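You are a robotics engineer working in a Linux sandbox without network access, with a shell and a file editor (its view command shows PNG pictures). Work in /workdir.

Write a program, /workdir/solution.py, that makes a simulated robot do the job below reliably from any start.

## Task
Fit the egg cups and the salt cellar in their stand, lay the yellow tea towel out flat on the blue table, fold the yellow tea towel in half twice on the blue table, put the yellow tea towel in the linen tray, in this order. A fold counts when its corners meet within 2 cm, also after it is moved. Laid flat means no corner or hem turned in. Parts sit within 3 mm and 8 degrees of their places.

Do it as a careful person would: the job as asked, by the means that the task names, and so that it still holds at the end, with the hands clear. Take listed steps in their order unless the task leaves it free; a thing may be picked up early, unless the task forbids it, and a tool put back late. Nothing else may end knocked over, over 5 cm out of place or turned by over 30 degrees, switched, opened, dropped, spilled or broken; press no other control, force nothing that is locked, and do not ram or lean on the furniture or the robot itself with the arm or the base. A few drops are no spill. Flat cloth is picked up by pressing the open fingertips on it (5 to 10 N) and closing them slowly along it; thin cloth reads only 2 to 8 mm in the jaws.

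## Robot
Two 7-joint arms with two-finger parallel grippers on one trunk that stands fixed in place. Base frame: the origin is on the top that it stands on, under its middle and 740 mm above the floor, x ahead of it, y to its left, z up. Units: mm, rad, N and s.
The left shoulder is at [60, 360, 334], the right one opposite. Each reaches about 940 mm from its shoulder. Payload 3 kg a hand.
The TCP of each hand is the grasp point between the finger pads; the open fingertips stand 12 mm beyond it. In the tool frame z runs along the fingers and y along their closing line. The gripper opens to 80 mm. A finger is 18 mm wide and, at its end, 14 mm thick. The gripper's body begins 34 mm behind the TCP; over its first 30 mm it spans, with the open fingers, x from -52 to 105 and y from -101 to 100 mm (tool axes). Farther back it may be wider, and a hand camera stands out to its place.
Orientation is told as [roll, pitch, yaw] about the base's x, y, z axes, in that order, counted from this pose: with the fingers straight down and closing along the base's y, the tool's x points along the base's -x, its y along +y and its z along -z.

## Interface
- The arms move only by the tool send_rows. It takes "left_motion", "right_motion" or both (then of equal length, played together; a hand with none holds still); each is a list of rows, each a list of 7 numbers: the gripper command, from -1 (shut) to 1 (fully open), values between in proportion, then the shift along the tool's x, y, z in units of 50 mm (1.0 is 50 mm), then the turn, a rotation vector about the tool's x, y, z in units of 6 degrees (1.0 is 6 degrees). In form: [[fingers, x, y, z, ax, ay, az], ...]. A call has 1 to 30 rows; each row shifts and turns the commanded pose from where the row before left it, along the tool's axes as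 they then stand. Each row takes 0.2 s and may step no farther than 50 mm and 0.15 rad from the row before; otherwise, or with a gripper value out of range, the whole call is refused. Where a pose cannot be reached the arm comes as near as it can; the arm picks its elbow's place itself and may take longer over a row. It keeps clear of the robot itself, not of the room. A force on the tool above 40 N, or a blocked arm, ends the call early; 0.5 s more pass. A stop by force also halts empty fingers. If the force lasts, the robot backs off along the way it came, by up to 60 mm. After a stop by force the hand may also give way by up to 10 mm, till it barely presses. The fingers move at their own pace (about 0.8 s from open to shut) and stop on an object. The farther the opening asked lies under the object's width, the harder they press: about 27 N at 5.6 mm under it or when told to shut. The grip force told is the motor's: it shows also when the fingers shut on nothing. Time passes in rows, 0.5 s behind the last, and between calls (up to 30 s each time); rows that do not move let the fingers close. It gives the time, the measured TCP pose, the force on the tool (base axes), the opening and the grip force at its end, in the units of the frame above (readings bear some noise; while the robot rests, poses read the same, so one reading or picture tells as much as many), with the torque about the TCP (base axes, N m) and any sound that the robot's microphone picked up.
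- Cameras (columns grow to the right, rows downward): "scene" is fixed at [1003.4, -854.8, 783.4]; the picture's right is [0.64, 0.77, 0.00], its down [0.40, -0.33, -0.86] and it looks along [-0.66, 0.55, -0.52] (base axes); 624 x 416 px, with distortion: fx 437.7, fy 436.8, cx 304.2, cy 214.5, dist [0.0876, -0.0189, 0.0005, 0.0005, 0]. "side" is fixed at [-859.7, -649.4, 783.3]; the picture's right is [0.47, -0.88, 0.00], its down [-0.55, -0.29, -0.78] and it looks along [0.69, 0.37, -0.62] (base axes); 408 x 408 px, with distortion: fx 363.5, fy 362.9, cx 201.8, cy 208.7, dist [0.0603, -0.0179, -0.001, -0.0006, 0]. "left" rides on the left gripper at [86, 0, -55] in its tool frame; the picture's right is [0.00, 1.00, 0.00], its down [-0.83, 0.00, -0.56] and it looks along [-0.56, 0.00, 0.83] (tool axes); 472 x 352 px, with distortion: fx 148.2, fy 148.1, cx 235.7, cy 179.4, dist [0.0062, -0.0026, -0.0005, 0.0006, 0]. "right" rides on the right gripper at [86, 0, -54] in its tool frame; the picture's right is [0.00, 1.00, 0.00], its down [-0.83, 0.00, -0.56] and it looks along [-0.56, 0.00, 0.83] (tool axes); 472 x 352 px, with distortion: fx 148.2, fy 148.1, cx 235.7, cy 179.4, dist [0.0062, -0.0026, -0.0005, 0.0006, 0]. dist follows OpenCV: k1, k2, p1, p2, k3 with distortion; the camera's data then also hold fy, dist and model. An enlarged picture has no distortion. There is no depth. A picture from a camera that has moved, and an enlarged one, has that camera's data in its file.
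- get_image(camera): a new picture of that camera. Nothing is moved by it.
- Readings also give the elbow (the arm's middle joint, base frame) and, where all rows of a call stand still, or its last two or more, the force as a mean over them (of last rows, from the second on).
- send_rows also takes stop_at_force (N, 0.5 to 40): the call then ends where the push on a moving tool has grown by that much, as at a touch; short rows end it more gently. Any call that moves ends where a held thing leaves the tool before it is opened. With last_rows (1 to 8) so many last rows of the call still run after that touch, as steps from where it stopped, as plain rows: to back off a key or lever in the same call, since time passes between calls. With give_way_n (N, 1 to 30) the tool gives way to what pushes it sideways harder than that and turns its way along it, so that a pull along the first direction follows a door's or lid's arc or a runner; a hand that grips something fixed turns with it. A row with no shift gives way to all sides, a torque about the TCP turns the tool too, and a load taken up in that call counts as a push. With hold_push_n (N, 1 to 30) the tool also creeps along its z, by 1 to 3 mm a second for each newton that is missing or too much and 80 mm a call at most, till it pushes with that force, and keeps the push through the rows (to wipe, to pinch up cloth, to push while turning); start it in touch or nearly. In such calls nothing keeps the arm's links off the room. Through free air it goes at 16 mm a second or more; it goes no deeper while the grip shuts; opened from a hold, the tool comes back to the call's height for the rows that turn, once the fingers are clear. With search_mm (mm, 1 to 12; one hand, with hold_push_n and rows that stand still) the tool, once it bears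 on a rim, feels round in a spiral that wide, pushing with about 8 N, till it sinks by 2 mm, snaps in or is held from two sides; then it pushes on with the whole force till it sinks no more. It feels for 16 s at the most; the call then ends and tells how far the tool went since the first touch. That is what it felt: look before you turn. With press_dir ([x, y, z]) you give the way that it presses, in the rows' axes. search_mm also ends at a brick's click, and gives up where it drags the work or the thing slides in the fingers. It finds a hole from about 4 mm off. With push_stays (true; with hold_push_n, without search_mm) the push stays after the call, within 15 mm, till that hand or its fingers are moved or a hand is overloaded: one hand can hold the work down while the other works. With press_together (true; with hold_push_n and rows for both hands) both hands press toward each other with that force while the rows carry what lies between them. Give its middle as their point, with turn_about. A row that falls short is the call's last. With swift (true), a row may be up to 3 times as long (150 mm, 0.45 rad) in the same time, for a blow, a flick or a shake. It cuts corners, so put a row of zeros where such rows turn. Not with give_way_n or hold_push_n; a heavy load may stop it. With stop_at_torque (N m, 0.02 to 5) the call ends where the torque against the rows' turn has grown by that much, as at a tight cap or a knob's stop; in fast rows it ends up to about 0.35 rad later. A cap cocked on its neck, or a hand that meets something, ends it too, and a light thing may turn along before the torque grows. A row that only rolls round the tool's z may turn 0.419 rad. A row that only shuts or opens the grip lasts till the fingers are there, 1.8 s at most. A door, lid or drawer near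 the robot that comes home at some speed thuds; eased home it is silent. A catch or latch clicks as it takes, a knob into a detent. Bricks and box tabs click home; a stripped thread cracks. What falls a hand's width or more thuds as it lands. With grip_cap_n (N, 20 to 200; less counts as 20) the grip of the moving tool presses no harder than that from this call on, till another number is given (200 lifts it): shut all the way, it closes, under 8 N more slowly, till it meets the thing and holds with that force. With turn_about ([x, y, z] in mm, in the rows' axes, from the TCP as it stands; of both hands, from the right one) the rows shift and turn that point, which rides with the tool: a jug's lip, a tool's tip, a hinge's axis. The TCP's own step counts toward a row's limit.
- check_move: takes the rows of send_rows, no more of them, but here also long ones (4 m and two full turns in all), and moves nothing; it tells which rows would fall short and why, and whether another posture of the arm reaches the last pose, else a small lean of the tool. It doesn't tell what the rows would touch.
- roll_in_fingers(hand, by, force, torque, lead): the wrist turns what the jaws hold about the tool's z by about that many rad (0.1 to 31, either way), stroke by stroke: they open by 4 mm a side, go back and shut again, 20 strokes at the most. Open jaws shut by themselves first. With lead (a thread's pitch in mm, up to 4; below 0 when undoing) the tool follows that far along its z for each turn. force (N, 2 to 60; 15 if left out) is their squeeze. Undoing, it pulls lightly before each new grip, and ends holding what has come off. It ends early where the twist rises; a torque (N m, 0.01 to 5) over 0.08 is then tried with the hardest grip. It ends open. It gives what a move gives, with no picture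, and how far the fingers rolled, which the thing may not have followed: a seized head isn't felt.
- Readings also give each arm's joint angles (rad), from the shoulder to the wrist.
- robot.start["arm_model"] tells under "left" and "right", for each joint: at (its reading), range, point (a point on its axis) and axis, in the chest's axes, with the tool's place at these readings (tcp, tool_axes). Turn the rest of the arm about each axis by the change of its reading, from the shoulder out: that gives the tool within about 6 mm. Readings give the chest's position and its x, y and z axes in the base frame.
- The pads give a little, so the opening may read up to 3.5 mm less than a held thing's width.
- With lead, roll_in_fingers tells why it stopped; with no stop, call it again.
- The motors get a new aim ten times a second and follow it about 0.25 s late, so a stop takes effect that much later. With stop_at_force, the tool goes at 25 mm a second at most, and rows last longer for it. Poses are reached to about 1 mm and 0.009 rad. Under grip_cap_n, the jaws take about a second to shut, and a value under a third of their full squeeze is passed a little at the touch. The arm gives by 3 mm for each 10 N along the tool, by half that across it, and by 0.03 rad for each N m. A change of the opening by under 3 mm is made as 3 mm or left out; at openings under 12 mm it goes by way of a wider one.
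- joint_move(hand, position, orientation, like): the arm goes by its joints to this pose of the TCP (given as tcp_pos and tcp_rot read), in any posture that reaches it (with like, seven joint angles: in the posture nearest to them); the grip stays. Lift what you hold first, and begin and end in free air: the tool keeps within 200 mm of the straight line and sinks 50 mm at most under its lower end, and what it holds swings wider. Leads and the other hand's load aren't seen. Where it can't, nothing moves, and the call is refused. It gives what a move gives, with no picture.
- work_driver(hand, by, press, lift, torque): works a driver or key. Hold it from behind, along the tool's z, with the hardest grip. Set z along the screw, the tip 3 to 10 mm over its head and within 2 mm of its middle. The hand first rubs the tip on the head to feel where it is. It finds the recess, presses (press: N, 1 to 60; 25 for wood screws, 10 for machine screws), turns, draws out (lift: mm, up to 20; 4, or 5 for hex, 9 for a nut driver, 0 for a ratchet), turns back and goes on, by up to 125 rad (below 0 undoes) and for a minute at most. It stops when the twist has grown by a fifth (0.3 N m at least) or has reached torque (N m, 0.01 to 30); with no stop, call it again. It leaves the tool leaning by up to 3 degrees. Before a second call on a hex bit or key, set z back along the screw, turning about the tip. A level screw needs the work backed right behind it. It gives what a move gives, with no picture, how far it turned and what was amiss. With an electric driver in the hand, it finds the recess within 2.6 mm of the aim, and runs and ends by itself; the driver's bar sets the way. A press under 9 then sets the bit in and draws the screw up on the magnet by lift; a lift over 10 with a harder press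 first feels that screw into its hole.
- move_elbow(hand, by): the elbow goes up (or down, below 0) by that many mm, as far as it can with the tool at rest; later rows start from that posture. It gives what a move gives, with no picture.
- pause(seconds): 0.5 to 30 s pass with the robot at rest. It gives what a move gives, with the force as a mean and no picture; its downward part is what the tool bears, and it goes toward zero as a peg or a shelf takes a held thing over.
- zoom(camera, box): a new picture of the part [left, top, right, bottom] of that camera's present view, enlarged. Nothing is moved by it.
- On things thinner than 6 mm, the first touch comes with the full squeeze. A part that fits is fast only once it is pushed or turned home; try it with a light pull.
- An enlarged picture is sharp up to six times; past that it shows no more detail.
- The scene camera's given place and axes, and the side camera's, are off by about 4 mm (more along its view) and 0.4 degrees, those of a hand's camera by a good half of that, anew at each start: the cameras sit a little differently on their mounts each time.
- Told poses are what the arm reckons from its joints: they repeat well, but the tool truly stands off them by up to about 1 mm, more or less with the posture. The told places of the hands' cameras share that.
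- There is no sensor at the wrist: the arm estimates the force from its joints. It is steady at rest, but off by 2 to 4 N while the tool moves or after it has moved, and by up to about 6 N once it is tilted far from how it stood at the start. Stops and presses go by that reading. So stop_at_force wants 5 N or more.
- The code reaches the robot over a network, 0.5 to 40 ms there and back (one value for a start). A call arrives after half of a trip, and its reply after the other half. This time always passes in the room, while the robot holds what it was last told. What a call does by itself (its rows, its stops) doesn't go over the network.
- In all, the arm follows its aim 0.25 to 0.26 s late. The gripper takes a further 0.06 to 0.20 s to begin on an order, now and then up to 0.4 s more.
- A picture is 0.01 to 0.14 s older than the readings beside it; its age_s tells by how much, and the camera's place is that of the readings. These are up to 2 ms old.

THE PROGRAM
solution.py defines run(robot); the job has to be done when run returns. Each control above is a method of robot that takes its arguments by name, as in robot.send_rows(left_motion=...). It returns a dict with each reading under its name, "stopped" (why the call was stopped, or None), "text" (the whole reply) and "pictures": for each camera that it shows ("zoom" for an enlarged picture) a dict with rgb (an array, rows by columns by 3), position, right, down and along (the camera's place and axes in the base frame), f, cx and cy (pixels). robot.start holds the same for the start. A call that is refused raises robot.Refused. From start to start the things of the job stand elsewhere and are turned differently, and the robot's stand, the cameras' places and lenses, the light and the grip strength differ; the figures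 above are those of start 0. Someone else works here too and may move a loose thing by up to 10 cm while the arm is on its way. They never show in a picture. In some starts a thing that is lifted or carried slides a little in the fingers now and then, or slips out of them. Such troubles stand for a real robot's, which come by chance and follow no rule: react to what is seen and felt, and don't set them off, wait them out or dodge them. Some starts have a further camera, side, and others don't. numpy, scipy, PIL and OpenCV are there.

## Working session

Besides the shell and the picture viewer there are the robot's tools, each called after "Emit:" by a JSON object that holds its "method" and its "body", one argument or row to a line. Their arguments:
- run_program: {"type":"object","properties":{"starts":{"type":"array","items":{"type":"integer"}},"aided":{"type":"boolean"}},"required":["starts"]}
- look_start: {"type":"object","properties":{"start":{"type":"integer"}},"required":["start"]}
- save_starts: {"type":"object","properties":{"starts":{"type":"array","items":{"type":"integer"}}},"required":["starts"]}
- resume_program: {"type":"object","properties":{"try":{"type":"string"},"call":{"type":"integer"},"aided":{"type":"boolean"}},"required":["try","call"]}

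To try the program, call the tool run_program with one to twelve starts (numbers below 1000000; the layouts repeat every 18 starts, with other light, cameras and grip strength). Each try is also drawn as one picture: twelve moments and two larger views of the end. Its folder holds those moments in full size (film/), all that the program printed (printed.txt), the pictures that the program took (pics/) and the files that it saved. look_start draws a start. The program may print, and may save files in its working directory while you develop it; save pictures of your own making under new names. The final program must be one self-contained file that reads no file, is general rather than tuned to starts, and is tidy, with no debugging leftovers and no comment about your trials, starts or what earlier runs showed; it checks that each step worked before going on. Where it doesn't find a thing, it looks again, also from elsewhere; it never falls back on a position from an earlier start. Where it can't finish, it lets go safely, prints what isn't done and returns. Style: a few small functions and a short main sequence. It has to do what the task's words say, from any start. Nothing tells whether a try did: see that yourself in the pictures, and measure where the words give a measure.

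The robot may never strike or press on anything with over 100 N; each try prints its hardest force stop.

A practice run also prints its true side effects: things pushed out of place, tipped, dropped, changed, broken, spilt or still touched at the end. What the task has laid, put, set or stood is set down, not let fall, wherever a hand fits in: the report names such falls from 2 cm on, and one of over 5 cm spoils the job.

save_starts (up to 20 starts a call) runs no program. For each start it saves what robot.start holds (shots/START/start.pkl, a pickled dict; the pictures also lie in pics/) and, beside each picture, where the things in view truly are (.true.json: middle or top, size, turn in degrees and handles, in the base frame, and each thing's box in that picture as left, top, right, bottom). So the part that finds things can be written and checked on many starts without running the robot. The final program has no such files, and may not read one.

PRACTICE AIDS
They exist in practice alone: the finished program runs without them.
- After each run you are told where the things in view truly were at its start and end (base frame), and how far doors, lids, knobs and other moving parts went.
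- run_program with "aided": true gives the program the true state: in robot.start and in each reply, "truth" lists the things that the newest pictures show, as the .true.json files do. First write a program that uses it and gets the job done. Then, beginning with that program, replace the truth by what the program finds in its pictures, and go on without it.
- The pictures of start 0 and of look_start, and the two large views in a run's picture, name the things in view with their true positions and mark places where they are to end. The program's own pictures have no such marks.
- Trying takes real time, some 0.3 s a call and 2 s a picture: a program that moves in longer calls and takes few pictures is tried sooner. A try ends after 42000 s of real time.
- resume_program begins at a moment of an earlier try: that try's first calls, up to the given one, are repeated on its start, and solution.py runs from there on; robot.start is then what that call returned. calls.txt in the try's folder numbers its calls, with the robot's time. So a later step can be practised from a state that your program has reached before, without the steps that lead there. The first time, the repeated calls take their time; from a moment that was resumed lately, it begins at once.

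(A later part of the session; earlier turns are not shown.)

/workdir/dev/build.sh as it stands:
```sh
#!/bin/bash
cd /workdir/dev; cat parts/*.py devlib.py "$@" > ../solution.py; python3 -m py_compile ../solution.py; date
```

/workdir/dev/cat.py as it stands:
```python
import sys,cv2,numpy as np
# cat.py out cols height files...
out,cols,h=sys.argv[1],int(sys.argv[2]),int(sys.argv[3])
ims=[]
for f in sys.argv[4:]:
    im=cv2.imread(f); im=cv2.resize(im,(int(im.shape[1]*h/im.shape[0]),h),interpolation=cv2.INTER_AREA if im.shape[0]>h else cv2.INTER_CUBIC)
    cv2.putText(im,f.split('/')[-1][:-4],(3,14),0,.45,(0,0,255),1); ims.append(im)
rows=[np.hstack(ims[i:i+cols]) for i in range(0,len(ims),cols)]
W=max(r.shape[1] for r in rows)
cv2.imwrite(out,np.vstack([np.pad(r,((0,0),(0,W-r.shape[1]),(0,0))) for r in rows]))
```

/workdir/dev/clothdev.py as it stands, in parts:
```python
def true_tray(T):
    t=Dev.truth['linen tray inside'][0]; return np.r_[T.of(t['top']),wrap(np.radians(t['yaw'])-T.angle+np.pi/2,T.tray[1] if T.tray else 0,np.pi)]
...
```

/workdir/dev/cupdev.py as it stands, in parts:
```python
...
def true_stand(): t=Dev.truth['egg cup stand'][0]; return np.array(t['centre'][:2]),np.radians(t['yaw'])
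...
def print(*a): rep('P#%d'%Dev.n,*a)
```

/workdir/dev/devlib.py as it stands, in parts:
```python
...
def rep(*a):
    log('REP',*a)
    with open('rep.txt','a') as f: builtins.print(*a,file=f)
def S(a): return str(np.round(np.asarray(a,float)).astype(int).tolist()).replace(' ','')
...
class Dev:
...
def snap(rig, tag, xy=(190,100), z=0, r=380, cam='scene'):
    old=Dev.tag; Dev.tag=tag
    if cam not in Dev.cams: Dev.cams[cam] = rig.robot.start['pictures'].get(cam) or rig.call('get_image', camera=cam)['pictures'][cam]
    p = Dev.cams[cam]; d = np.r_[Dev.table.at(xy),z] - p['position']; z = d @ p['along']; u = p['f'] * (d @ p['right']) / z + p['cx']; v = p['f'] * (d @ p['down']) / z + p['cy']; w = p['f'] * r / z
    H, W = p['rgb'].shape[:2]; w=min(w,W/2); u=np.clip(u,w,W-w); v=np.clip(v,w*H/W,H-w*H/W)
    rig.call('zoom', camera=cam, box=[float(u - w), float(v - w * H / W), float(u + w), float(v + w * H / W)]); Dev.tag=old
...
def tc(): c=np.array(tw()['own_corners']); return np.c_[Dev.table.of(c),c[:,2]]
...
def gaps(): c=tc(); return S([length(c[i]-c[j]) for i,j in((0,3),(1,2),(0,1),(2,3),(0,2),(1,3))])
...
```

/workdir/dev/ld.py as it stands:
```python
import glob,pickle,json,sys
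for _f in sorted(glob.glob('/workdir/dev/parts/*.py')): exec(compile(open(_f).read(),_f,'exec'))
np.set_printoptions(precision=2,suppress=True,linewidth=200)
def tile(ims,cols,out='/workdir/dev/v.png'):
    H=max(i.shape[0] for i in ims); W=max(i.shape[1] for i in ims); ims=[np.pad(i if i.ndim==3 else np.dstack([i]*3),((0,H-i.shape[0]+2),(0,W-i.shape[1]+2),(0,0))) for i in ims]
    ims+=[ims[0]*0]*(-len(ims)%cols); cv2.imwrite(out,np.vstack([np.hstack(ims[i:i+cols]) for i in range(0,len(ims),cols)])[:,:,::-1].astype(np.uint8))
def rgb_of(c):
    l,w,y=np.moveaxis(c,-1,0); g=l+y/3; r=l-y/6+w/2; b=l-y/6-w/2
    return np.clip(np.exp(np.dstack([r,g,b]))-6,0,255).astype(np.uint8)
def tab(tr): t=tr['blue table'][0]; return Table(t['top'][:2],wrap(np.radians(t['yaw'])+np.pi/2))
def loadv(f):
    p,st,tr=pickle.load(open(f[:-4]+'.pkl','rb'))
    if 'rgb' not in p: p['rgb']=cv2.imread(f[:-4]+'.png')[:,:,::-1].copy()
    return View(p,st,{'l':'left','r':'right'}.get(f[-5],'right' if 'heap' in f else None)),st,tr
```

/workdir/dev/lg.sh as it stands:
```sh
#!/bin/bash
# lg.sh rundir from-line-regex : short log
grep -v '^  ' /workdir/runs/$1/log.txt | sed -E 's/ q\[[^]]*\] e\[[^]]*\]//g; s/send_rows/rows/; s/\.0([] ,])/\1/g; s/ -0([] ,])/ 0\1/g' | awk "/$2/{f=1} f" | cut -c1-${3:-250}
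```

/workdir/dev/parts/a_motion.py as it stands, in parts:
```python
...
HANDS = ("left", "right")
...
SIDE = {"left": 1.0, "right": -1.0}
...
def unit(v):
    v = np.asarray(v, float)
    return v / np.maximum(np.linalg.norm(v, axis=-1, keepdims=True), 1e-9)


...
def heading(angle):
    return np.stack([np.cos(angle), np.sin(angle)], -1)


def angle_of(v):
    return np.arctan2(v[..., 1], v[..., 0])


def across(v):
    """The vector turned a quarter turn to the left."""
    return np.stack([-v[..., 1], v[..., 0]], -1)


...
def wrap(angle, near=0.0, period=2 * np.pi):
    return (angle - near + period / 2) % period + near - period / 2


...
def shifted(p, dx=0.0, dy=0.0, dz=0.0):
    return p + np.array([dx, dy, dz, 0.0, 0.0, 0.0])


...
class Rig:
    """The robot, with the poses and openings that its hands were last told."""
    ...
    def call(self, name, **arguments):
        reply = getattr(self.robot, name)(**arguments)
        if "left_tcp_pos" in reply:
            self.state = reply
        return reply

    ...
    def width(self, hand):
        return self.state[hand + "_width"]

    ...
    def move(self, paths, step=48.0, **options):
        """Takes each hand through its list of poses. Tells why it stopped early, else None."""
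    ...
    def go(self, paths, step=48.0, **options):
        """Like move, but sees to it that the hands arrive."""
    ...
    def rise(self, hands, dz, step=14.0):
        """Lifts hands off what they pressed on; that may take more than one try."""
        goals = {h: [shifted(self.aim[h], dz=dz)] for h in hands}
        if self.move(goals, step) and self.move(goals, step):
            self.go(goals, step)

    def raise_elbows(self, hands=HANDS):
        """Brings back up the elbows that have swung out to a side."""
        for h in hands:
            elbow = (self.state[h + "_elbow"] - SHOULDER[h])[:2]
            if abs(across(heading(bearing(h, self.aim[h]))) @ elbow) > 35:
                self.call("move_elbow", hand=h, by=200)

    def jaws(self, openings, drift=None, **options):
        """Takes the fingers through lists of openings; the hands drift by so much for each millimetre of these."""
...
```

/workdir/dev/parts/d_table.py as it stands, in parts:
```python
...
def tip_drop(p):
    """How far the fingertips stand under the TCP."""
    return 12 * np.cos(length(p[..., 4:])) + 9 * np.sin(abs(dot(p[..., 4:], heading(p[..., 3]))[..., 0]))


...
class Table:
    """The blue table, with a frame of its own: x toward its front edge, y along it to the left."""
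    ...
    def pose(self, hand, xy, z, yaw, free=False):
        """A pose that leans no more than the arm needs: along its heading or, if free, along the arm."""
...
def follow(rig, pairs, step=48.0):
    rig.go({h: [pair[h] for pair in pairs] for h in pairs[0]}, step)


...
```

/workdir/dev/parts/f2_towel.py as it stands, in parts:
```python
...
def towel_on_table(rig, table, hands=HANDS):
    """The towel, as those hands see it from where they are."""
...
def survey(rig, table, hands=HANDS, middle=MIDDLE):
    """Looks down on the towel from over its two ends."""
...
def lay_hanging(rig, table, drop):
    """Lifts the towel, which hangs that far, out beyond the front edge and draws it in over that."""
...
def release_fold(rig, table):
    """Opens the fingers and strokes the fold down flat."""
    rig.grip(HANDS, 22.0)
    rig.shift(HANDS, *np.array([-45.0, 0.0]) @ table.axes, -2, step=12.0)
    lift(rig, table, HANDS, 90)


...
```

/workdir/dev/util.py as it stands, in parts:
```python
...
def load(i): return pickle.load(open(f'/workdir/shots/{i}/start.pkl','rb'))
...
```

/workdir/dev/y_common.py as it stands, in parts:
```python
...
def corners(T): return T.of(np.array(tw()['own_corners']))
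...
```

```bash
cd /workdir/dev; python3 tv.py 3 1.3 029:111:437,457 029:113:488,510 029:115:327,347 ; ./lg.sh 029_start111 '^#437' 220 | head -40
```

```text
6
#437 s76_fold_r
REP sv #437 0.51 top 10 [6,353,6,352] A0.53 [258,349] mis5 err [259,4,3,258]
corners [[356,270,1],[356,-83,4],[356,-88,3],[355,264,1]]
REP FOLD [6,6,353,352,359,346]
>> fold
>> pinch_middle
#438 rows t 759.5 l [103.4 95.2 198.8 0.2 4.5 0.1] F[0,2,0] w21.8/0 r [363.3 94.5 197.2 180.4 -4.9 -0.4] F[1,0,-2] w21.8/0.1 
>> pinch
#439 rows t 760.7 l [125.3 96 100.7 -0.6 0 -0.3] F[0,1,0] w80.0/0 r [340.8 93.4 99.2 179.5 -0.2 -0.4] F[1,0,-2] w80.0/0.1 
#440 rows t 762 l [124.6 95.3 40.5 -0.7 0 -0.3] F[0,1,0] w80.0/0 r [340.9 92.4 39.5 179.5 -0.2 -0.4] F[0,1,-2] w80.0/0.1 
#441 rows t 763.5 l [125.1 95.8 15.5 -0.6 0 -0.3] F[0,0,0] w80.0/0.1 r [341.2 92.6 16.5 179.5 -0.2 -0.1] F[1,0,3] w80.0/0.1 
#442 rows t 774.4 l [125.8 96.2 14.4 -0.6 0.1 0.1] F[2,0,4] w4.0/39.2 r [340.9 94.5 16.2 179.5 0 0.2] F[3,1,6] w3.8/39.4 
#443 rows t 775.5 l [125.1 95.8 52.7 -0.6 -0.1 0] F[1,1,-1] w4.0/38.9 r [340.7 92.8 51.7 179.5 -0.1 -0.2] F[1,3,-2] w3.8/38.4 
REP pinch pinch_middle l4 r3.8
>> lay_hanging
#444 rows t 777 l [125.3 96 217.9 -0.5 4.2 0] F[-1,2,-1] w4.0/38.7 r [341.6 94 216 179.5 -4.5 -0.5] F[2,2,-2] w3.8/38.1 
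#445 move_elbo t 777.8 l [125 96.3 217.8 -0.6 4.2 0] F[-2,2,0] w4.0/38.7 
#446 rows t 780.9 l [425.9 208.3 215.8 -89.8 -0.4 -4.7] F[-1,0,-1] w3.6/38.9 r [425.8 -8.3 216.6 90.1 -0.2 4] F[1,2,-3] w3.6/38.9 
#447 move_elbo t 781.9 l [424.9 208.5 216 -89.7 -0.4 -4.7] F[-1,2,-1] w3.6/39.4 
#448 rows t 785.4 l [194.9 208 21.8 -89.8 0.1 -4.6] F[-1,-3,6] w4.4/38.7 r [195.1 -9.5 22.1 90 0.1 4.2] F[5,1,5] w4.2/39 
>> release_fold
#449 rows t 786.9 l [194.6 208.1 21.4 -89.7 0.3 -4.5] F[0,2,-1] w22.4/0 r [195.1 -10 21.9 89.9 0.2 4.4] F[1,0,0] w22.2/0.2 
#450 rows t 788.2 l [149.8 208.1 17.7 -89.7 -0.3 -4.6] F[-1,1,1] w22.4/0 r [150.3 -10.3 18 89.9 0 4] F[2,-1,2] w22.4/0.6 
#451 rows t 789.3 l [149.7 208.4 87.8 -90.2 -0.3 -0.2] F[0,1,-1] w22.4/0.2 r [150.7 -10 87.5 89.9 0 -0.7] F[1,1,-3] w22.2/0.1 
>> survey
#452 rows t 790 l [150.4 208.3 127.2 -90.2 -0.3 -0.2] F[0,2,-1] w22.4/0.1 r [150.3 -9.8 127.1 90 0.1 -0.8] F[1,1,-3] w22.2/0 
#453 rows t 791.5 l [190.4 316.1 297.6 -90.2 -0.3 -0.4] F[-1,0,-1] w22.4/0 r [190.4 -114.4 297.6 89.9 0.1 -0.5] F[2,1,-2] w22.2/0 
>> travel
#454 joint_mov t 792.7 l [191 314.5 299.9 -90.1 0 0.1] F[0,2,0] w22.4/0.1 
>> travel
#455 joint_mov t 794.1 r [189.7 -115.1 300 89.9 -0.1 -0.1] F[2,0,-2] w22.2/0 
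#456 s77_fold_l
#457 s78_fold_r
REP sv #457 0.27 top 26 [4,16,47,51] A0.28 [181,241] mis10 err [296,209,0,163]
corners [[295,-40,3],[291,-24,1],[328,4,1],[296,-36,1]]
REP P#457 the corners of the folded towel do not meet [4,47,16,51,54,13]
#458 s79_trouble_s
#459 rows t 795.2 l [190.9 314.6 299.7 -90.1 0 0.1] F[0,2,0] w40.2/0 r [189.6 -115 300 89.9 -0.1 -0.1] F[2,0,-2] w40.2/0 
REP t 795
Traceback (most recent call last):
```

View /workdir/dev/v.png

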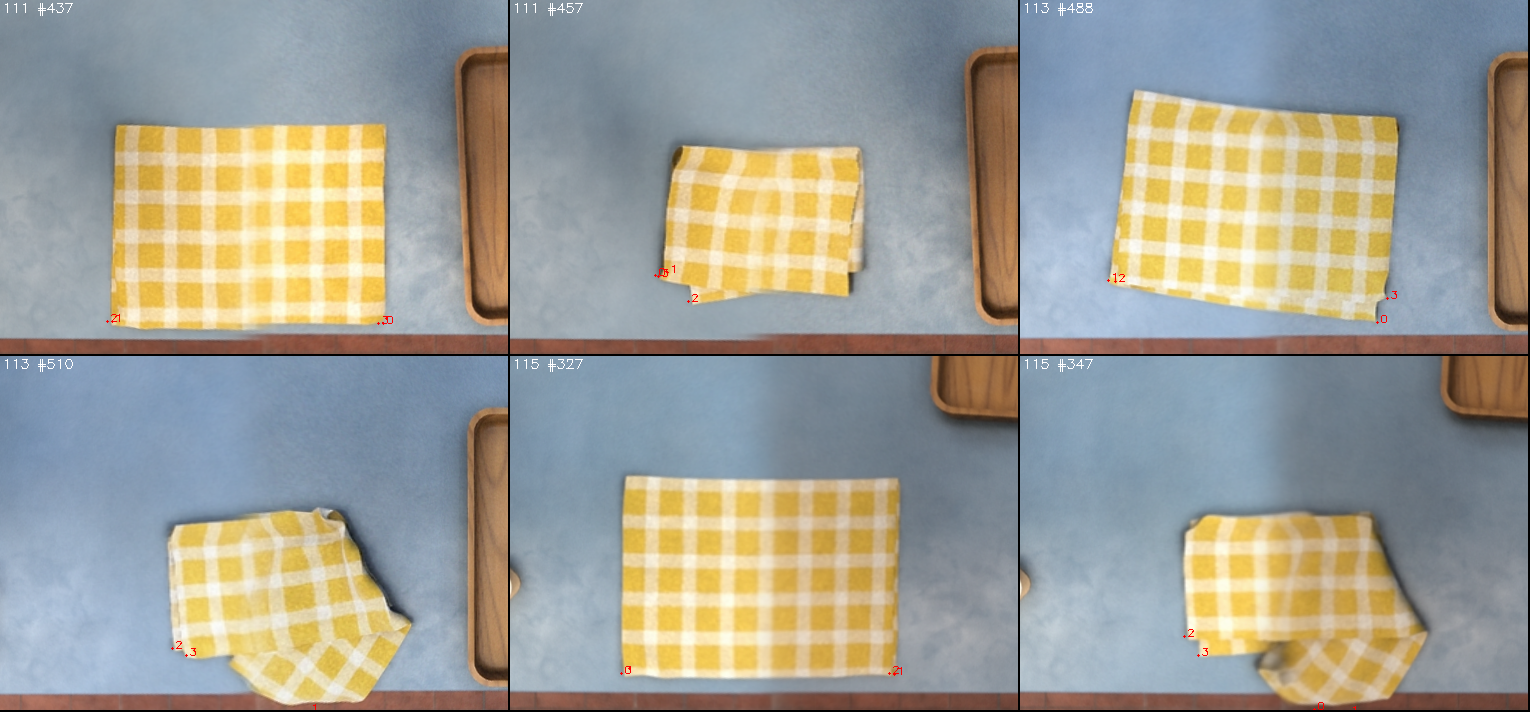

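```bash
cd /workdir/dev; ./lg.sh 029_start113 '^#488' 200 | sed -n '6,22p'; ./lg.sh 029_start115 '^#327' 200 | sed -n '6,22p'; cd ../runs; grep -nE "^(43[0-9]|48[5-9]|32[4-9]) " 029_start111/calls.txt | head -3; sed -n '486,490p' 029_start113/calls.txt; sed -n '325,329p' 029_start115/calls.txt; python3 - <<'E'
import pickle
_,_,t=pickle.load(open('/workdir/runs/029_start115/s62_fold_r.pkl','rb'))
print(t['yellow tea towel'])
E
```

```text
>> pinch_middle
#489 rows t 868.4 l [71.2 77.5 200.7 0.2 4.5 0.1] F[1,-1,-3] w21.8/0.1 r [333 77.7 199.5 180 -4.5 0] F[1,1,-2] w22.0/0.3 
>> pinch
#490 rows t 870 l [92.9 89.1 102.8 -6.5 -0.3 -0.4] F[0,1,-1] w80.0/0.1 r [310.4 65.3 101.7 173.5 -0.2 0] F[1,1,-1] w80.0/0.1 
#491 rows t 871.8 l [93.9 88.2 43.4 -6.5 -0.3 -0.4] F[0,-2,-2] w80.0/0 r [310.5 65.4 41.8 173.5 0.2 0] F[0,0,-1] w80.0/0.1 
#492 rows t 873.3 l [92.9 87.9 17.9 -6.7 -0.1 -0.2] F[1,-1,0] w80.0/0 r [310.4 65.6 16.7 173.5 0.2 0] F[1,0,-1] w80.0/0.1 
#493 rows t 882.5 l [94.6 88.3 14.9 -6.8 0.1 0.1] F[0,-2,4] w12.6/25.6 r [311.1 67 14.8 173.4 -0.1 0] F[2,1,5] w12.4/23 
#494 rows t 883.8 l [93.4 88 51.8 -6.4 -0.3 -0.1] F[1,-2,-2] w3.4/26.7 r [310.7 65.6 52.2 173.4 0 -0.2] F[0,1,-1] w12.0/21.9 
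REP pinch pinch_middle l3.4 r12.0
>> lay_hanging
#495 rows t 885.9 l [93.1 89.3 214.3 -5.5 4.3 -0.7] F[2,0,-1] w3.4/27.1 r [311.2 65.4 214.6 174.3 -4.2 0.5] F[-1,2,-1] w12.0/22 
#496 rows t 889.3 l [424.4 212.2 212.4 -89.7 6.4 1.8] F[2,0,-1] w3.6/26.6 r [424.1 -11.4 214.7 90.2 0.4 4.7] F[1,1,-1] w2.4/10.7 
#497 rows t 890 l [425.2 209.7 217.3 -90.1 6.3 1.7] F[3,0,-2] w3.6/26.6 r [424.9 -9.9 217.7 89.7 -0.1 4.6] F[0,0,-1] w2.4/10.6 
#498 rows t 895.2 l [198.4 209.1 26.4 -90.5 0.6 -4.6] F[3,-4,9] w3.6/26.7 r [196.3 -10.1 22.9 89.7 -0.1 4.5] F[1,0,0] w2.4/10.9 
#499 rows t 896.7 l [198.1 208.6 25.1 -90 0.1 -4.5] F[0,-4,16] w3.6/26.5 r [197.5 -9 22.2 90.2 -0.1 4.5] F[0,1,1] w2.4/10.2 
>> release_fold
#500 rows t 899.1 l [197.3 208.4 27.8 -90 0.2 -4.4] F[1,0,-1] w21.6/0 r [197.5 -9.1 20.8 90.2 -0.1 4.5] F[0,0,-1] w21.6/0 
>> pinch_middle
#328 rows t 543.1 l [101 93.8 200.7 0.1 4.4 -0.2] F[3,0,-2] w21.8/0.1 r [359 93.7 199 180 -4.6 0.1] F[-1,0,-1] w21.8/0 
>> pinch
#329 rows t 544.3 l [122.7 93.8 102.6 -0.5 -0.3 -0.3] F[2,-2,-2] w79.9/0 r [337.2 93.3 101.8 179.8 -0.2 -0.1] F[0,-2,0] w79.5/0 
#330 rows t 545.4 l [122.9 93.6 42.8 -0.4 -0.2 -0.3] F[1,-1,-2] w79.9/0 r [336 93.1 41.5 179.8 -0.3 -0.1] F[-2,-1,-2] w79.5/0.1 
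#331 rows t 547 l [122.6 93.5 17.3 -0.4 -0.2 -0.3] F[3,-1,-1] w79.9/0 r [336.1 92.9 16.6 179.8 -0.3 -0.1] F[-2,0,0] w79.5/0.1 
#332 rows t 557.2 l [123.4 93 14.6 -0.7 -0.3 -0.3] F[1,-2,6] w5.0/31 r [336.3 94.1 14.5 179.9 -0.1 0.2] F[-2,1,5] w11.2/31.3 
#333 rows t 558.4 l [121.8 93.3 51.7 -0.5 -0.5 -0.3] F[3,-1,-2] w5.0/31.1 r [336.6 93 50.7 179.8 -0.1 0.1] F[-1,-1,-1] w10.9/30.7 
REP pinch pinch_middle l5 r10.9
>> lay_hanging
#334 rows t 559.7 l [120.9 93.5 219 0.8 4.5 0.1] F[2,-2,-2] w5.0/31.3 r [337.4 93.1 217.3 180 -4.7 -0.4] F[-2,-1,-1] w10.9/31.3 
#335 rows t 562.9 l [423.4 209.9 217.2 -89.3 6.5 2] F[2,-3,-1] w4.6/30.6 r [425.2 -7.5 218.4 90 -0.1 4.5] F[0,0,-1] w9.6/28.2 
#336 rows t 563.6 l [424.6 207.8 221.4 -90.2 6.6 2] F[3,-2,-2] w4.6/31 r [425.1 -8.2 220.6 89.5 0 4.4] F[-2,1,-1] w9.6/27.6 
#337 rows t 567.8 l [193.7 208.8 24.9 -90.4 0.5 -4.4] F[4,-5,4] w5.0/30.4 r [193.6 -7.7 20.8 89.9 0.2 4.5] F[0,-2,-1] w9.6/27.8 
>> release_fold
#338 rows t 569.2 l [193.5 208.9 24.9 -90.4 0.8 -4.3] F[3,-2,0] w21.4/0.1 r [193.9 -7.7 20.9 89.9 0.1 4.5] F[-1,-2,-1] w21.8/0 
#339 rows t 570.6 l [148.4 208.5 20.5 -90.4 0 -4.5] F[3,-2,1] w21.8/0.1 r [149.2 -7.1 19.2 89.9 0.2 4.5] F[0,-1,0] w21.8/0.2 
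324:324 549.8 s send_rows
325:325 550.5 s send_rows
326:326 551.6 s send_rows
486 865.1 s joint_move
487 865.1 s zoom
488 865.2 s zoom
489 868.4 s send_rows
490 870.0 s send_rows
325 539.1 s send_rows
326 539.1 s zoom
327 539.2 s zoom
328 543.1 s send_rows
329 544.3 s send_rows
[{'name': 'yellow tea towel', 'centre': [578.0, 55.0, 6.0], 'corners': [[524.0, -97.0, 1.0], [736.0, 34.0, -2.0], [548.0, 191.0, 3.0], [389.0, 18.0, 1.0]], 'top_z': 43.0, 'own_corners': [[681.0, -40.0, -37.0], [715.0, -13.0, -54.0], [494.0, -93.0, 7.0], [524.0, -97.0, 1.0]], 'lies_open': 0.35}]
```

```bash
cd /workdir/dev; cat > resume.py <<'E'
def variant():
    try:
        f='/workdir/dev/var.txt'; v=open(f).read().split('\n'); open(f,'w').write('\n'.join(v[1:])); rep('VAR',v[0]); return eval('dict(%s)'%v[0])
    except Exception as e: rep('novar',repr(e)); return {}
def resumed(robot):
    rig=Rig(robot); L=START%18
    T=Dev.table=Table((210,-100),0) if L in(2,4,6,8,11,13,16,17) else Table((290,134),-np.pi/4) if L in(0,5,7,15) else Table((290,205),-np.pi/4)
    P=robot.start.setdefault('pictures',{})
    for c in('scene','left','right'):
        if c not in P: P[c]=rig.call('get_image',camera=c)['pictures'][c]
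    r=true_tray(T); T.tray=(r[:2],r[2]); T.stand=true_stand(); rig.opening={h:0. if rig.state[h+'_grip_force']>5 else rig.width(h) for h in HANDS}
    return rig,T
E
cat > e26.py <<'E'
TW={'left':0.,'right':0.}
def pair(self, centre, span, z, turn=0.0):
    way = heading(np.pi / 2 + turn) * span / 2
    poses = {h: self.pose(h, centre + SIDE[h] * way, z, turn - SIDE[h] * np.pi / 2+TW[h], z > 100) for h in HANDS}
    return {h: p if span > 260 or p[4:].any() or TW[h] else np.r_[p[:4], 0.08 * heading(p[3])] for h, p in poses.items()}
Table.pair=pair
def pinch2(rig, table, spots, layers, force):
    poses, drift, W = {}, {}, {}
    for h, (point, way, opening, roll, sweep) in spots.items():
        yaw = wrap(angle_of(way) + np.pi / 2, rig.aim[h][3] - table.angle, np.pi)
        poses[h] = table.pose(h, point, 15, yaw)
        poses[h][2] = tip_drop(poses[h]) + 2.5 + 1.2 * layers
        poses[h][4:] += roll * way @ table.axes
        drift[h] = sweep / 2 * way @ table.axes
        rig.opening[h] = opening
    rig.go({h: [shifted(p, dz=85)] for h, p in poses.items()})
    rig.raise_elbows(poses)
    rig.go({h: [shifted(p, dz=25)] for h, p in poses.items()}, step=20.0)
    rig.move({h: [p] for h, p in poses.items()}, step=6.0)
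    n=int(max(rig.opening.values())/4)-2
    jolted = rig.jaws({h:[o]*4+[*np.linspace(o,12,n),0,0] for h,o in rig.opening.items()}, drift, hold_push_n=force)
    w0=[rig.width(h) for h in HANDS]
    rig.rise(poses, 40); rep('w',w0,[rig.width(h) for h in HANDS],jolted)
@guarded
def run(robot):
    V=variant(); rig,T=resumed(robot); patch=towel_on_table(rig,T)
    near, far = patch.corners[[0, 3]].mean(0), patch.corners[[1, 2]].mean(0); way = unit(far - near); size = patch.size[::-1] / [2, 1]
    o=V.get('o',50.); d=V.get('d',28.)
    spots={'left':(near+way*V.get('ln',24),across(way),V.get('lo',64.),0,0)}
    if V.get('edge',1): spots['right']=(far-way*(d-o/2),-way,o,V.get('roll',2.4/(o+14)),V.get('sw',-1)); TW['right']=-np.pi/2
    else: spots['right']=(far-way*d,across(way),o,0,0)
    follow(rig, [T.pair((near + far) / 2, 270, 200, turn) for turn in (0.4, 0.8, 1.2, 1.57)])
    pinch2(rig,T,spots,2,V.get('f',5.)); snap(rig,'pinched',far,40,120)
    _lay=lay
    def lay2(rig,T,*a,**k): snap(rig,'hang',(425,100),130,220); rep('hang',S(tc()),[rig.width(h) for h in HANDS]); _lay(rig,T,*a,**k)
    globals()['lay']=lay2
    lay_hanging(rig,T,size[0]); release_fold(rig,T); TW['right']=0; patch=survey(rig,T); rep('GAPS',gaps(),S(tc()))
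E
./build.sh cupdev.py clothdev.py resume.py e26.py; printf 'edge=1\nedge=0,o=60.,d=14,f=12.\nedge=1,sw=0\n' > var.txt
```

```text
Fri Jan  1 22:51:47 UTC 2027
```

Emit:
{"method": "resume_program", "body": {
  "try": "029_start115",
  "call": 327,
  "aided": true
}}

```text
start 115: the program ran to its end; ended at 575 s after 27 calls; force stops 2, the hardest at 49 N; side effects: none; picture: runs/030_start115/film.png
truly, at the start (base frame, mm): egg cup stand middle [238.0, -251.0, 8.0], turned -89.0 degrees; banded egg cup middle [-16.0, -155.0, 26.0], turned 48.0 degrees; banded egg cup middle [132.0, -134.0, 26.0], turned 50.0 degrees; banded egg cup middle [337.0, -92.0, 26.0], turned -60.0 degrees; banded egg cup middle [78.0, -209.0, 26.0], turned -65.0 degrees; blue salt cellar middle [414.0, -118.0, 35.0], turned 86.0 degrees; yellow tea towel middle [-417.0, -422.0, 23.0], its own corners [[-261.0, -449.0, 1.0], [-377.0, -443.0, 1.0], [-454.0, -329.0, 24.0], [-500.0, -543.0, 1.0]], 25% lying open; linen tray inside top [625.0, 361.0, 5.0], turned -117.0 degrees
truly, at the end (base frame, mm): egg cup stand middle [241.0, -248.0, 8.0], turned -89.0 degrees; banded egg cup middle [279.0, -207.0, 34.0], turned 3.0 degrees; banded egg cup middle [202.0, -289.0, 34.0], turned 171.0 degrees; banded egg cup middle [281.0, -288.0, 34.0], turned -150.0 degrees; banded egg cup middle [199.0, -208.0, 34.0], turned -50.0 degrees; blue salt cellar middle [241.0, -248.0, 43.0], turned 116.0 degrees; yellow tea towel middle [582.0, 47.0, 4.0], its own corners [[711.0, 3.0, -76.0], [745.0, 7.0, -57.0], [475.0, -106.0, 3.0], [456.0, -90.0, 1.0]], 35% lying open; blue table top [290.0, 134.0, 0.0], turned -135.0 degrees; linen tray inside top [513.0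, 547.0, 5.0], turned -138.0 degrees
```

```bash
cd /workdir/dev; cat ../runs/030_start115/rep.txt; cat var.txt; ./lg.sh 030_start115 '^#' 190 | head -30; python3 cat.py v.png 3 400 ../runs/030_start115/s0*pinched*.png ../runs/030_start115/s0*hang*.png ../runs/030_start115/s06*.png
```

```text
VAR edge=1
w [11.9, 2.3] [11.9, 2.3] None
hang [[272,187,5],[376,120,1],[433,-42,95],[404,-26,82]] [11.9, 2.0]
sv #27 0.35 top 34 [282,39,299,25] A0.33 [195,272] mis42 err [235,61,3,143]
GAPS [282,299,39,25,272,310] [[390,205,-76],[412,232,-57],[301,-39,3],[276,-41,1]]
edge=0,o=60.,d=14,f=12.
edge=1,sw=0
#1 s01__s
#2 s02__l
#3 s03__r
#4 s04__l
#5 s05__r
#6 rows t 544.4 l [90.2 95.2 200.4 -0.2 0.1 0] F[2,1,-1] w21.8/0.1 r [360.6 95.7 201.7 89.9 0 0.2] F[1,0,-2] w21.8/0 
#7 rows t 545.6 l [121.1 96.4 102.4 -0.7 -0.4 0] F[2,-1,-2] w63.7/0 r [351.1 94.3 103.6 89.3 -2.1 0.2] F[0,-1,-2] w49.8/0 
#8 rows t 546.7 l [121.1 96.6 42.8 -0.7 -0.3 0.1] F[3,-2,0] w63.7/0.1 r [350.9 95 43.7 89.4 -2.1 0.2] F[-1,0,0] w49.8/0.1 
#9 rows t 548.3 l [121.3 97 17.6 -0.6 -0.3 0.1] F[3,-1,-1] w63.7/0 r [351.4 94.8 17.7 89.4 -2.1 0.1] F[0,0,-1] w49.8/0 
#10 rows t 553.3 l [122.5 96.8 14.6 -0.7 0.1 -0.1] F[4,-2,4] w11.9/29.8 r [326.5 96 13.8 89.2 -2 0.3] F[1,-1,3] w2.3/31.5 
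#11 rows t 554.5 l [120.6 97.1 51.1 -0.7 -0.2 -0.2] F[2,-2,0] w11.9/28.6 r [325.2 95 50.3 89.2 -2.1 0.1] F[0,0,-2] w2.3/31.3 
REP w [11.9, 2.3] [11.9, 2.3] None
#12 s06_pinched_s
>> lay_hanging
#13 rows t 556 l [120.3 95.8 218.2 -0.3 4.2 -0.1] F[3,-1,-3] w11.9/28.6 r [325.8 95.8 217.9 90.1 0.1 -0.2] F[-1,2,-1] w2.3/31.2 
#14 rows t 556.8 l [122 97.8 221.7 -0.3 4.7 0.1] F[2,-1,-2] w11.9/28.4 r [328.2 96.4 221.7 89.6 0 -0.1] F[-3,3,-1] w2.3/30.8 
#15 rows t 559.9 l [424.9 203.2 223.1 -90.1 5.8 1.5] F[1,-2,-2] w11.9/29.1 r [425 -3.1 221.8 0.1 -0.2 0] F[0,0,-1] w2.0/31.1 
#16 s07_hang_s
REP hang [[272,187,5],[376,120,1],[433,-42,95],[404,-26,82]] [11.9, 2]
#17 rows t 563.8 l [194 203.7 23.4 -90.3 0.5 -4] F[2,-5,0] w12.2/29.8 r [193 -3 22.4 0.2 0 0.1] F[1,1,-1] w2.0/31.2 
>> release_fold
#18 rows t 564.8 l [193.5 203.6 22.1 -90 0.3 -4.4] F[4,-1,-2] w22.1/0 r [193.1 -3.2 22.3 -0.3 -0.1 0.1] F[-1,0,0] w22.1/0.1 
#19 rows t 566.1 l [149.2 203.5 20.1 -90 0.4 -4.4] F[5,-1,0] w22.1/0 r [148.6 -3.1 19.9 -0.3 0 0.1] F[-1,-2,-1] w22.1/0 
#20 rows t 567.1 l [148.4 203.6 90.8 -90 0.3 0] F[3,-2,-3] w22.1/0 r [148.4 -3.3 90.5 -0.3 -0.1 0.1] F[-1,2,-1] w22.1/0 
>> survey
#21 rows t 567.8 l [147.9 203.9 129.9 -90 0.2 -0.1] F[3,-2,-2] w22.1/0.1 r [148.7 -2.9 130.5 -0.3 -0.1 0.1] F[0,-2,-2] w22.1/0 
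#22 rows t 571 l [189.7 314.6 300.7 -90.1 0.1 0.2] F[2,-1,0] w22.1/0.1 r [189.9 -115.1 300.5 89.8 -0.1 0.1] F[-2,1,-1] w22.1/0 
#23 move_elbo t 571.8 r [189.8 -115 300.4 89.8 -0.1 0.1] F[-2,1,-1] w22.1/0.1 
>> travel
#24 joint_mov t 573.3 l [190 315.4 299.9 -90 0.1 -0.1] F[2,-1,-1] w22.1/0 
```

View /workdir/dev/v.png

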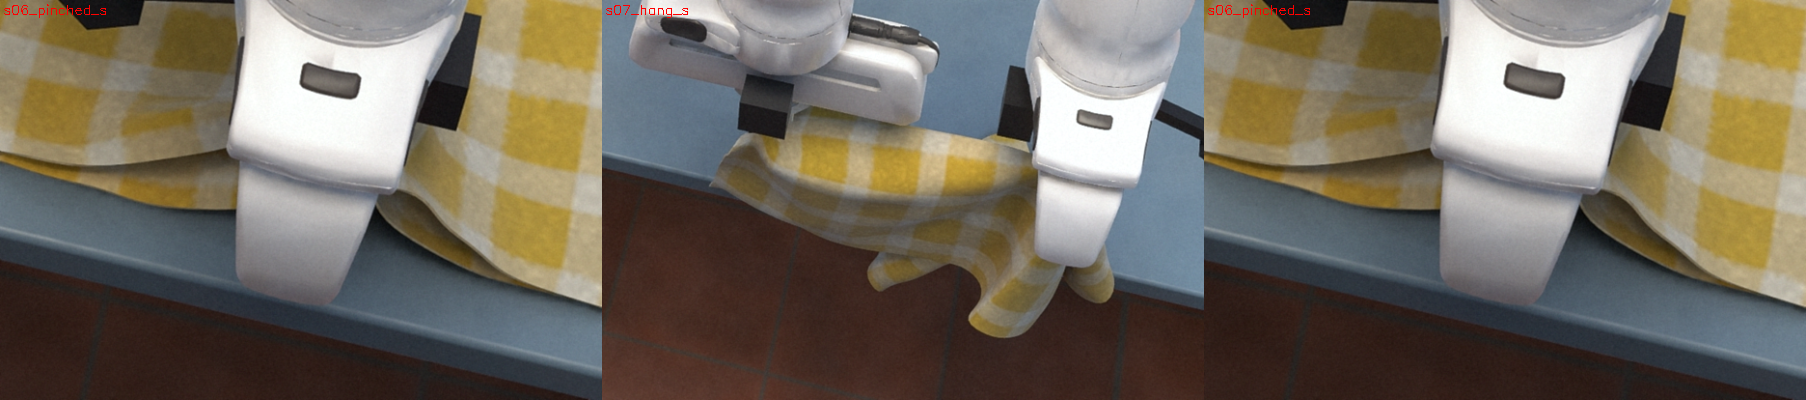

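```bash
cd /workdir/dev; tail -n 1 ../runs/030_start115/log.txt; printf 'edge=0,o=60.,d=14,f=10.,lo=60.\nedge=0,o=44.,d=14,f=18.,lo=44.\n' > var.txt
```

```text
REAL 1414
```

Emit:
{"method": "resume_program", "body": {
  "try": "029_start115",
  "call": 327,
  "aided": true
}}

```text
start 115: the program ran to its end; ended at 583 s after 27 calls; force stops 0; side effects: none; picture: runs/031_start115/film.png
truly, at the start (base frame, mm): egg cup stand middle [238.0, -251.0, 8.0], turned -89.0 degrees; banded egg cup middle [-16.0, -155.0, 26.0], turned 48.0 degrees; banded egg cup middle [132.0, -134.0, 26.0], turned 50.0 degrees; banded egg cup middle [337.0, -92.0, 26.0], turned -60.0 degrees; banded egg cup middle [78.0, -209.0, 26.0], turned -65.0 degrees; blue salt cellar middle [414.0, -118.0, 35.0], turned 86.0 degrees; yellow tea towel middle [-417.0, -422.0, 23.0], its own corners [[-261.0, -449.0, 1.0], [-377.0, -443.0, 1.0], [-454.0, -329.0, 24.0], [-500.0, -543.0, 1.0]], 25% lying open; linen tray inside top [625.0, 361.0, 5.0], turned -117.0 degrees
truly, at the end (base frame, mm): egg cup stand middle [241.0, -248.0, 8.0], turned -89.0 degrees; banded egg cup middle [279.0, -207.0, 34.0], turned 3.0 degrees; banded egg cup middle [202.0, -289.0, 34.0], turned 171.0 degrees; banded egg cup middle [281.0, -288.0, 34.0], turned -150.0 degrees; banded egg cup middle [199.0, -208.0, 34.0], turned -50.0 degrees; blue salt cellar middle [241.0, -248.0, 43.0], turned 116.0 degrees; yellow tea towel middle [532.0, 21.0, 3.0], its own corners [[506.0, -127.0, 1.0], [511.0, -130.0, 3.0], [465.0, -113.0, 4.0], [500.0, -122.0, 1.0]], 28% lying open; blue table top [290.0, 134.0, 0.0], turned -135.0 degrees; linen tray inside top [513.0, 547.0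, 5.0], turned -138.0 degrees
```

Emit:
{"method": "resume_program", "body": {
  "try": "029_start115",
  "call": 327,
  "aided": true
}}

```text
start 115: the program ran to its end; ended at 576 s after 27 calls; force stops 0; side effects: none; picture: runs/032_start115/film.png
truly, at the start (base frame, mm): egg cup stand middle [238.0, -251.0, 8.0], turned -89.0 degrees; banded egg cup middle [-16.0, -155.0, 26.0], turned 48.0 degrees; banded egg cup middle [132.0, -134.0, 26.0], turned 50.0 degrees; banded egg cup middle [337.0, -92.0, 26.0], turned -60.0 degrees; banded egg cup middle [78.0, -209.0, 26.0], turned -65.0 degrees; blue salt cellar middle [414.0, -118.0, 35.0], turned 86.0 degrees; yellow tea towel middle [-417.0, -422.0, 23.0], its own corners [[-261.0, -449.0, 1.0], [-377.0, -443.0, 1.0], [-454.0, -329.0, 24.0], [-500.0, -543.0, 1.0]], 25% lying open; linen tray inside top [625.0, 361.0, 5.0], turned -117.0 degrees
truly, at the end (base frame, mm): egg cup stand middle [241.0, -248.0, 8.0], turned -89.0 degrees; banded egg cup middle [279.0, -207.0, 34.0], turned 3.0 degrees; banded egg cup middle [202.0, -289.0, 34.0], turned 171.0 degrees; banded egg cup middle [281.0, -288.0, 34.0], turned -150.0 degrees; banded egg cup middle [199.0, -208.0, 34.0], turned -50.0 degrees; blue salt cellar middle [241.0, -248.0, 43.0], turned 116.0 degrees; yellow tea towel middle [608.0, 34.0, 1.0], its own corners [[680.0, -44.0, -91.0], [781.0, 13.0, -79.0], [472.0, -117.0, 3.0], [507.0, -125.0, 1.0]], 36% lying open; blue table top [290.0, 134.0, 0.0], turned -135.0 degrees; linen tray inside top [513.0, 547.0, 5.0], turned -138.0 degrees
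```

```bash
cd /workdir/dev; for r in 031 032; do cat ../runs/${r}_start115/rep.txt; ./lg.sh ${r}_start115 '^#10' 190 | head -1; done
```

```text
VAR edge=0,o=60.,d=14,f=10.,lo=60.
w [4.6, 12.5] [4.6, 6.3] None
hang [[419,-25,47],[430,-25,43],[444,-41,79],[416,-25,55]] [4.3, 4.0]
sv #27 0.28 top 21 [8,6,49,36] A0.29 [184,249] mis10 err [303,261,1,161]
GAPS [8,49,6,36,43,14] [[337,-32,1],[343,-30,3],[298,-51,4],[330,-33,1]]
#10 rows t 556.6 l [123 96.4 14.3 -0.6 0.2 0.1] F[1,-1,10] w4.6/8.7 r [340.3 96.4 14.2 179.2 0.5 0.2] F[-3,-2,10] w12.5/31.2 
VAR edge=0,o=44.,d=14,f=18.,lo=44.
w [3.6, 4.0] [2.6, 2.6] None
hang [[351,93,7],[366,279,1],[412,-35,68],[411,-12,57]] [2.6, 2.6]
sv #27 0.36 top 34 [212,117,345,36] A0.32 [189,285] mis41 err [229,70,3,160]
GAPS [212,345,117,36,240,317] [[402,150,-91],[433,262,-79],[306,-49,3],[337,-30,1]]
#10 rows t 555.8 l [124.2 96.6 14.3 -0.8 0.4 0.2] F[4,-2,12] w3.6/6.4 r [340.5 97.8 14 179.3 0.2 0.6] F[-2,-1,17] w4.0/8.8 
```

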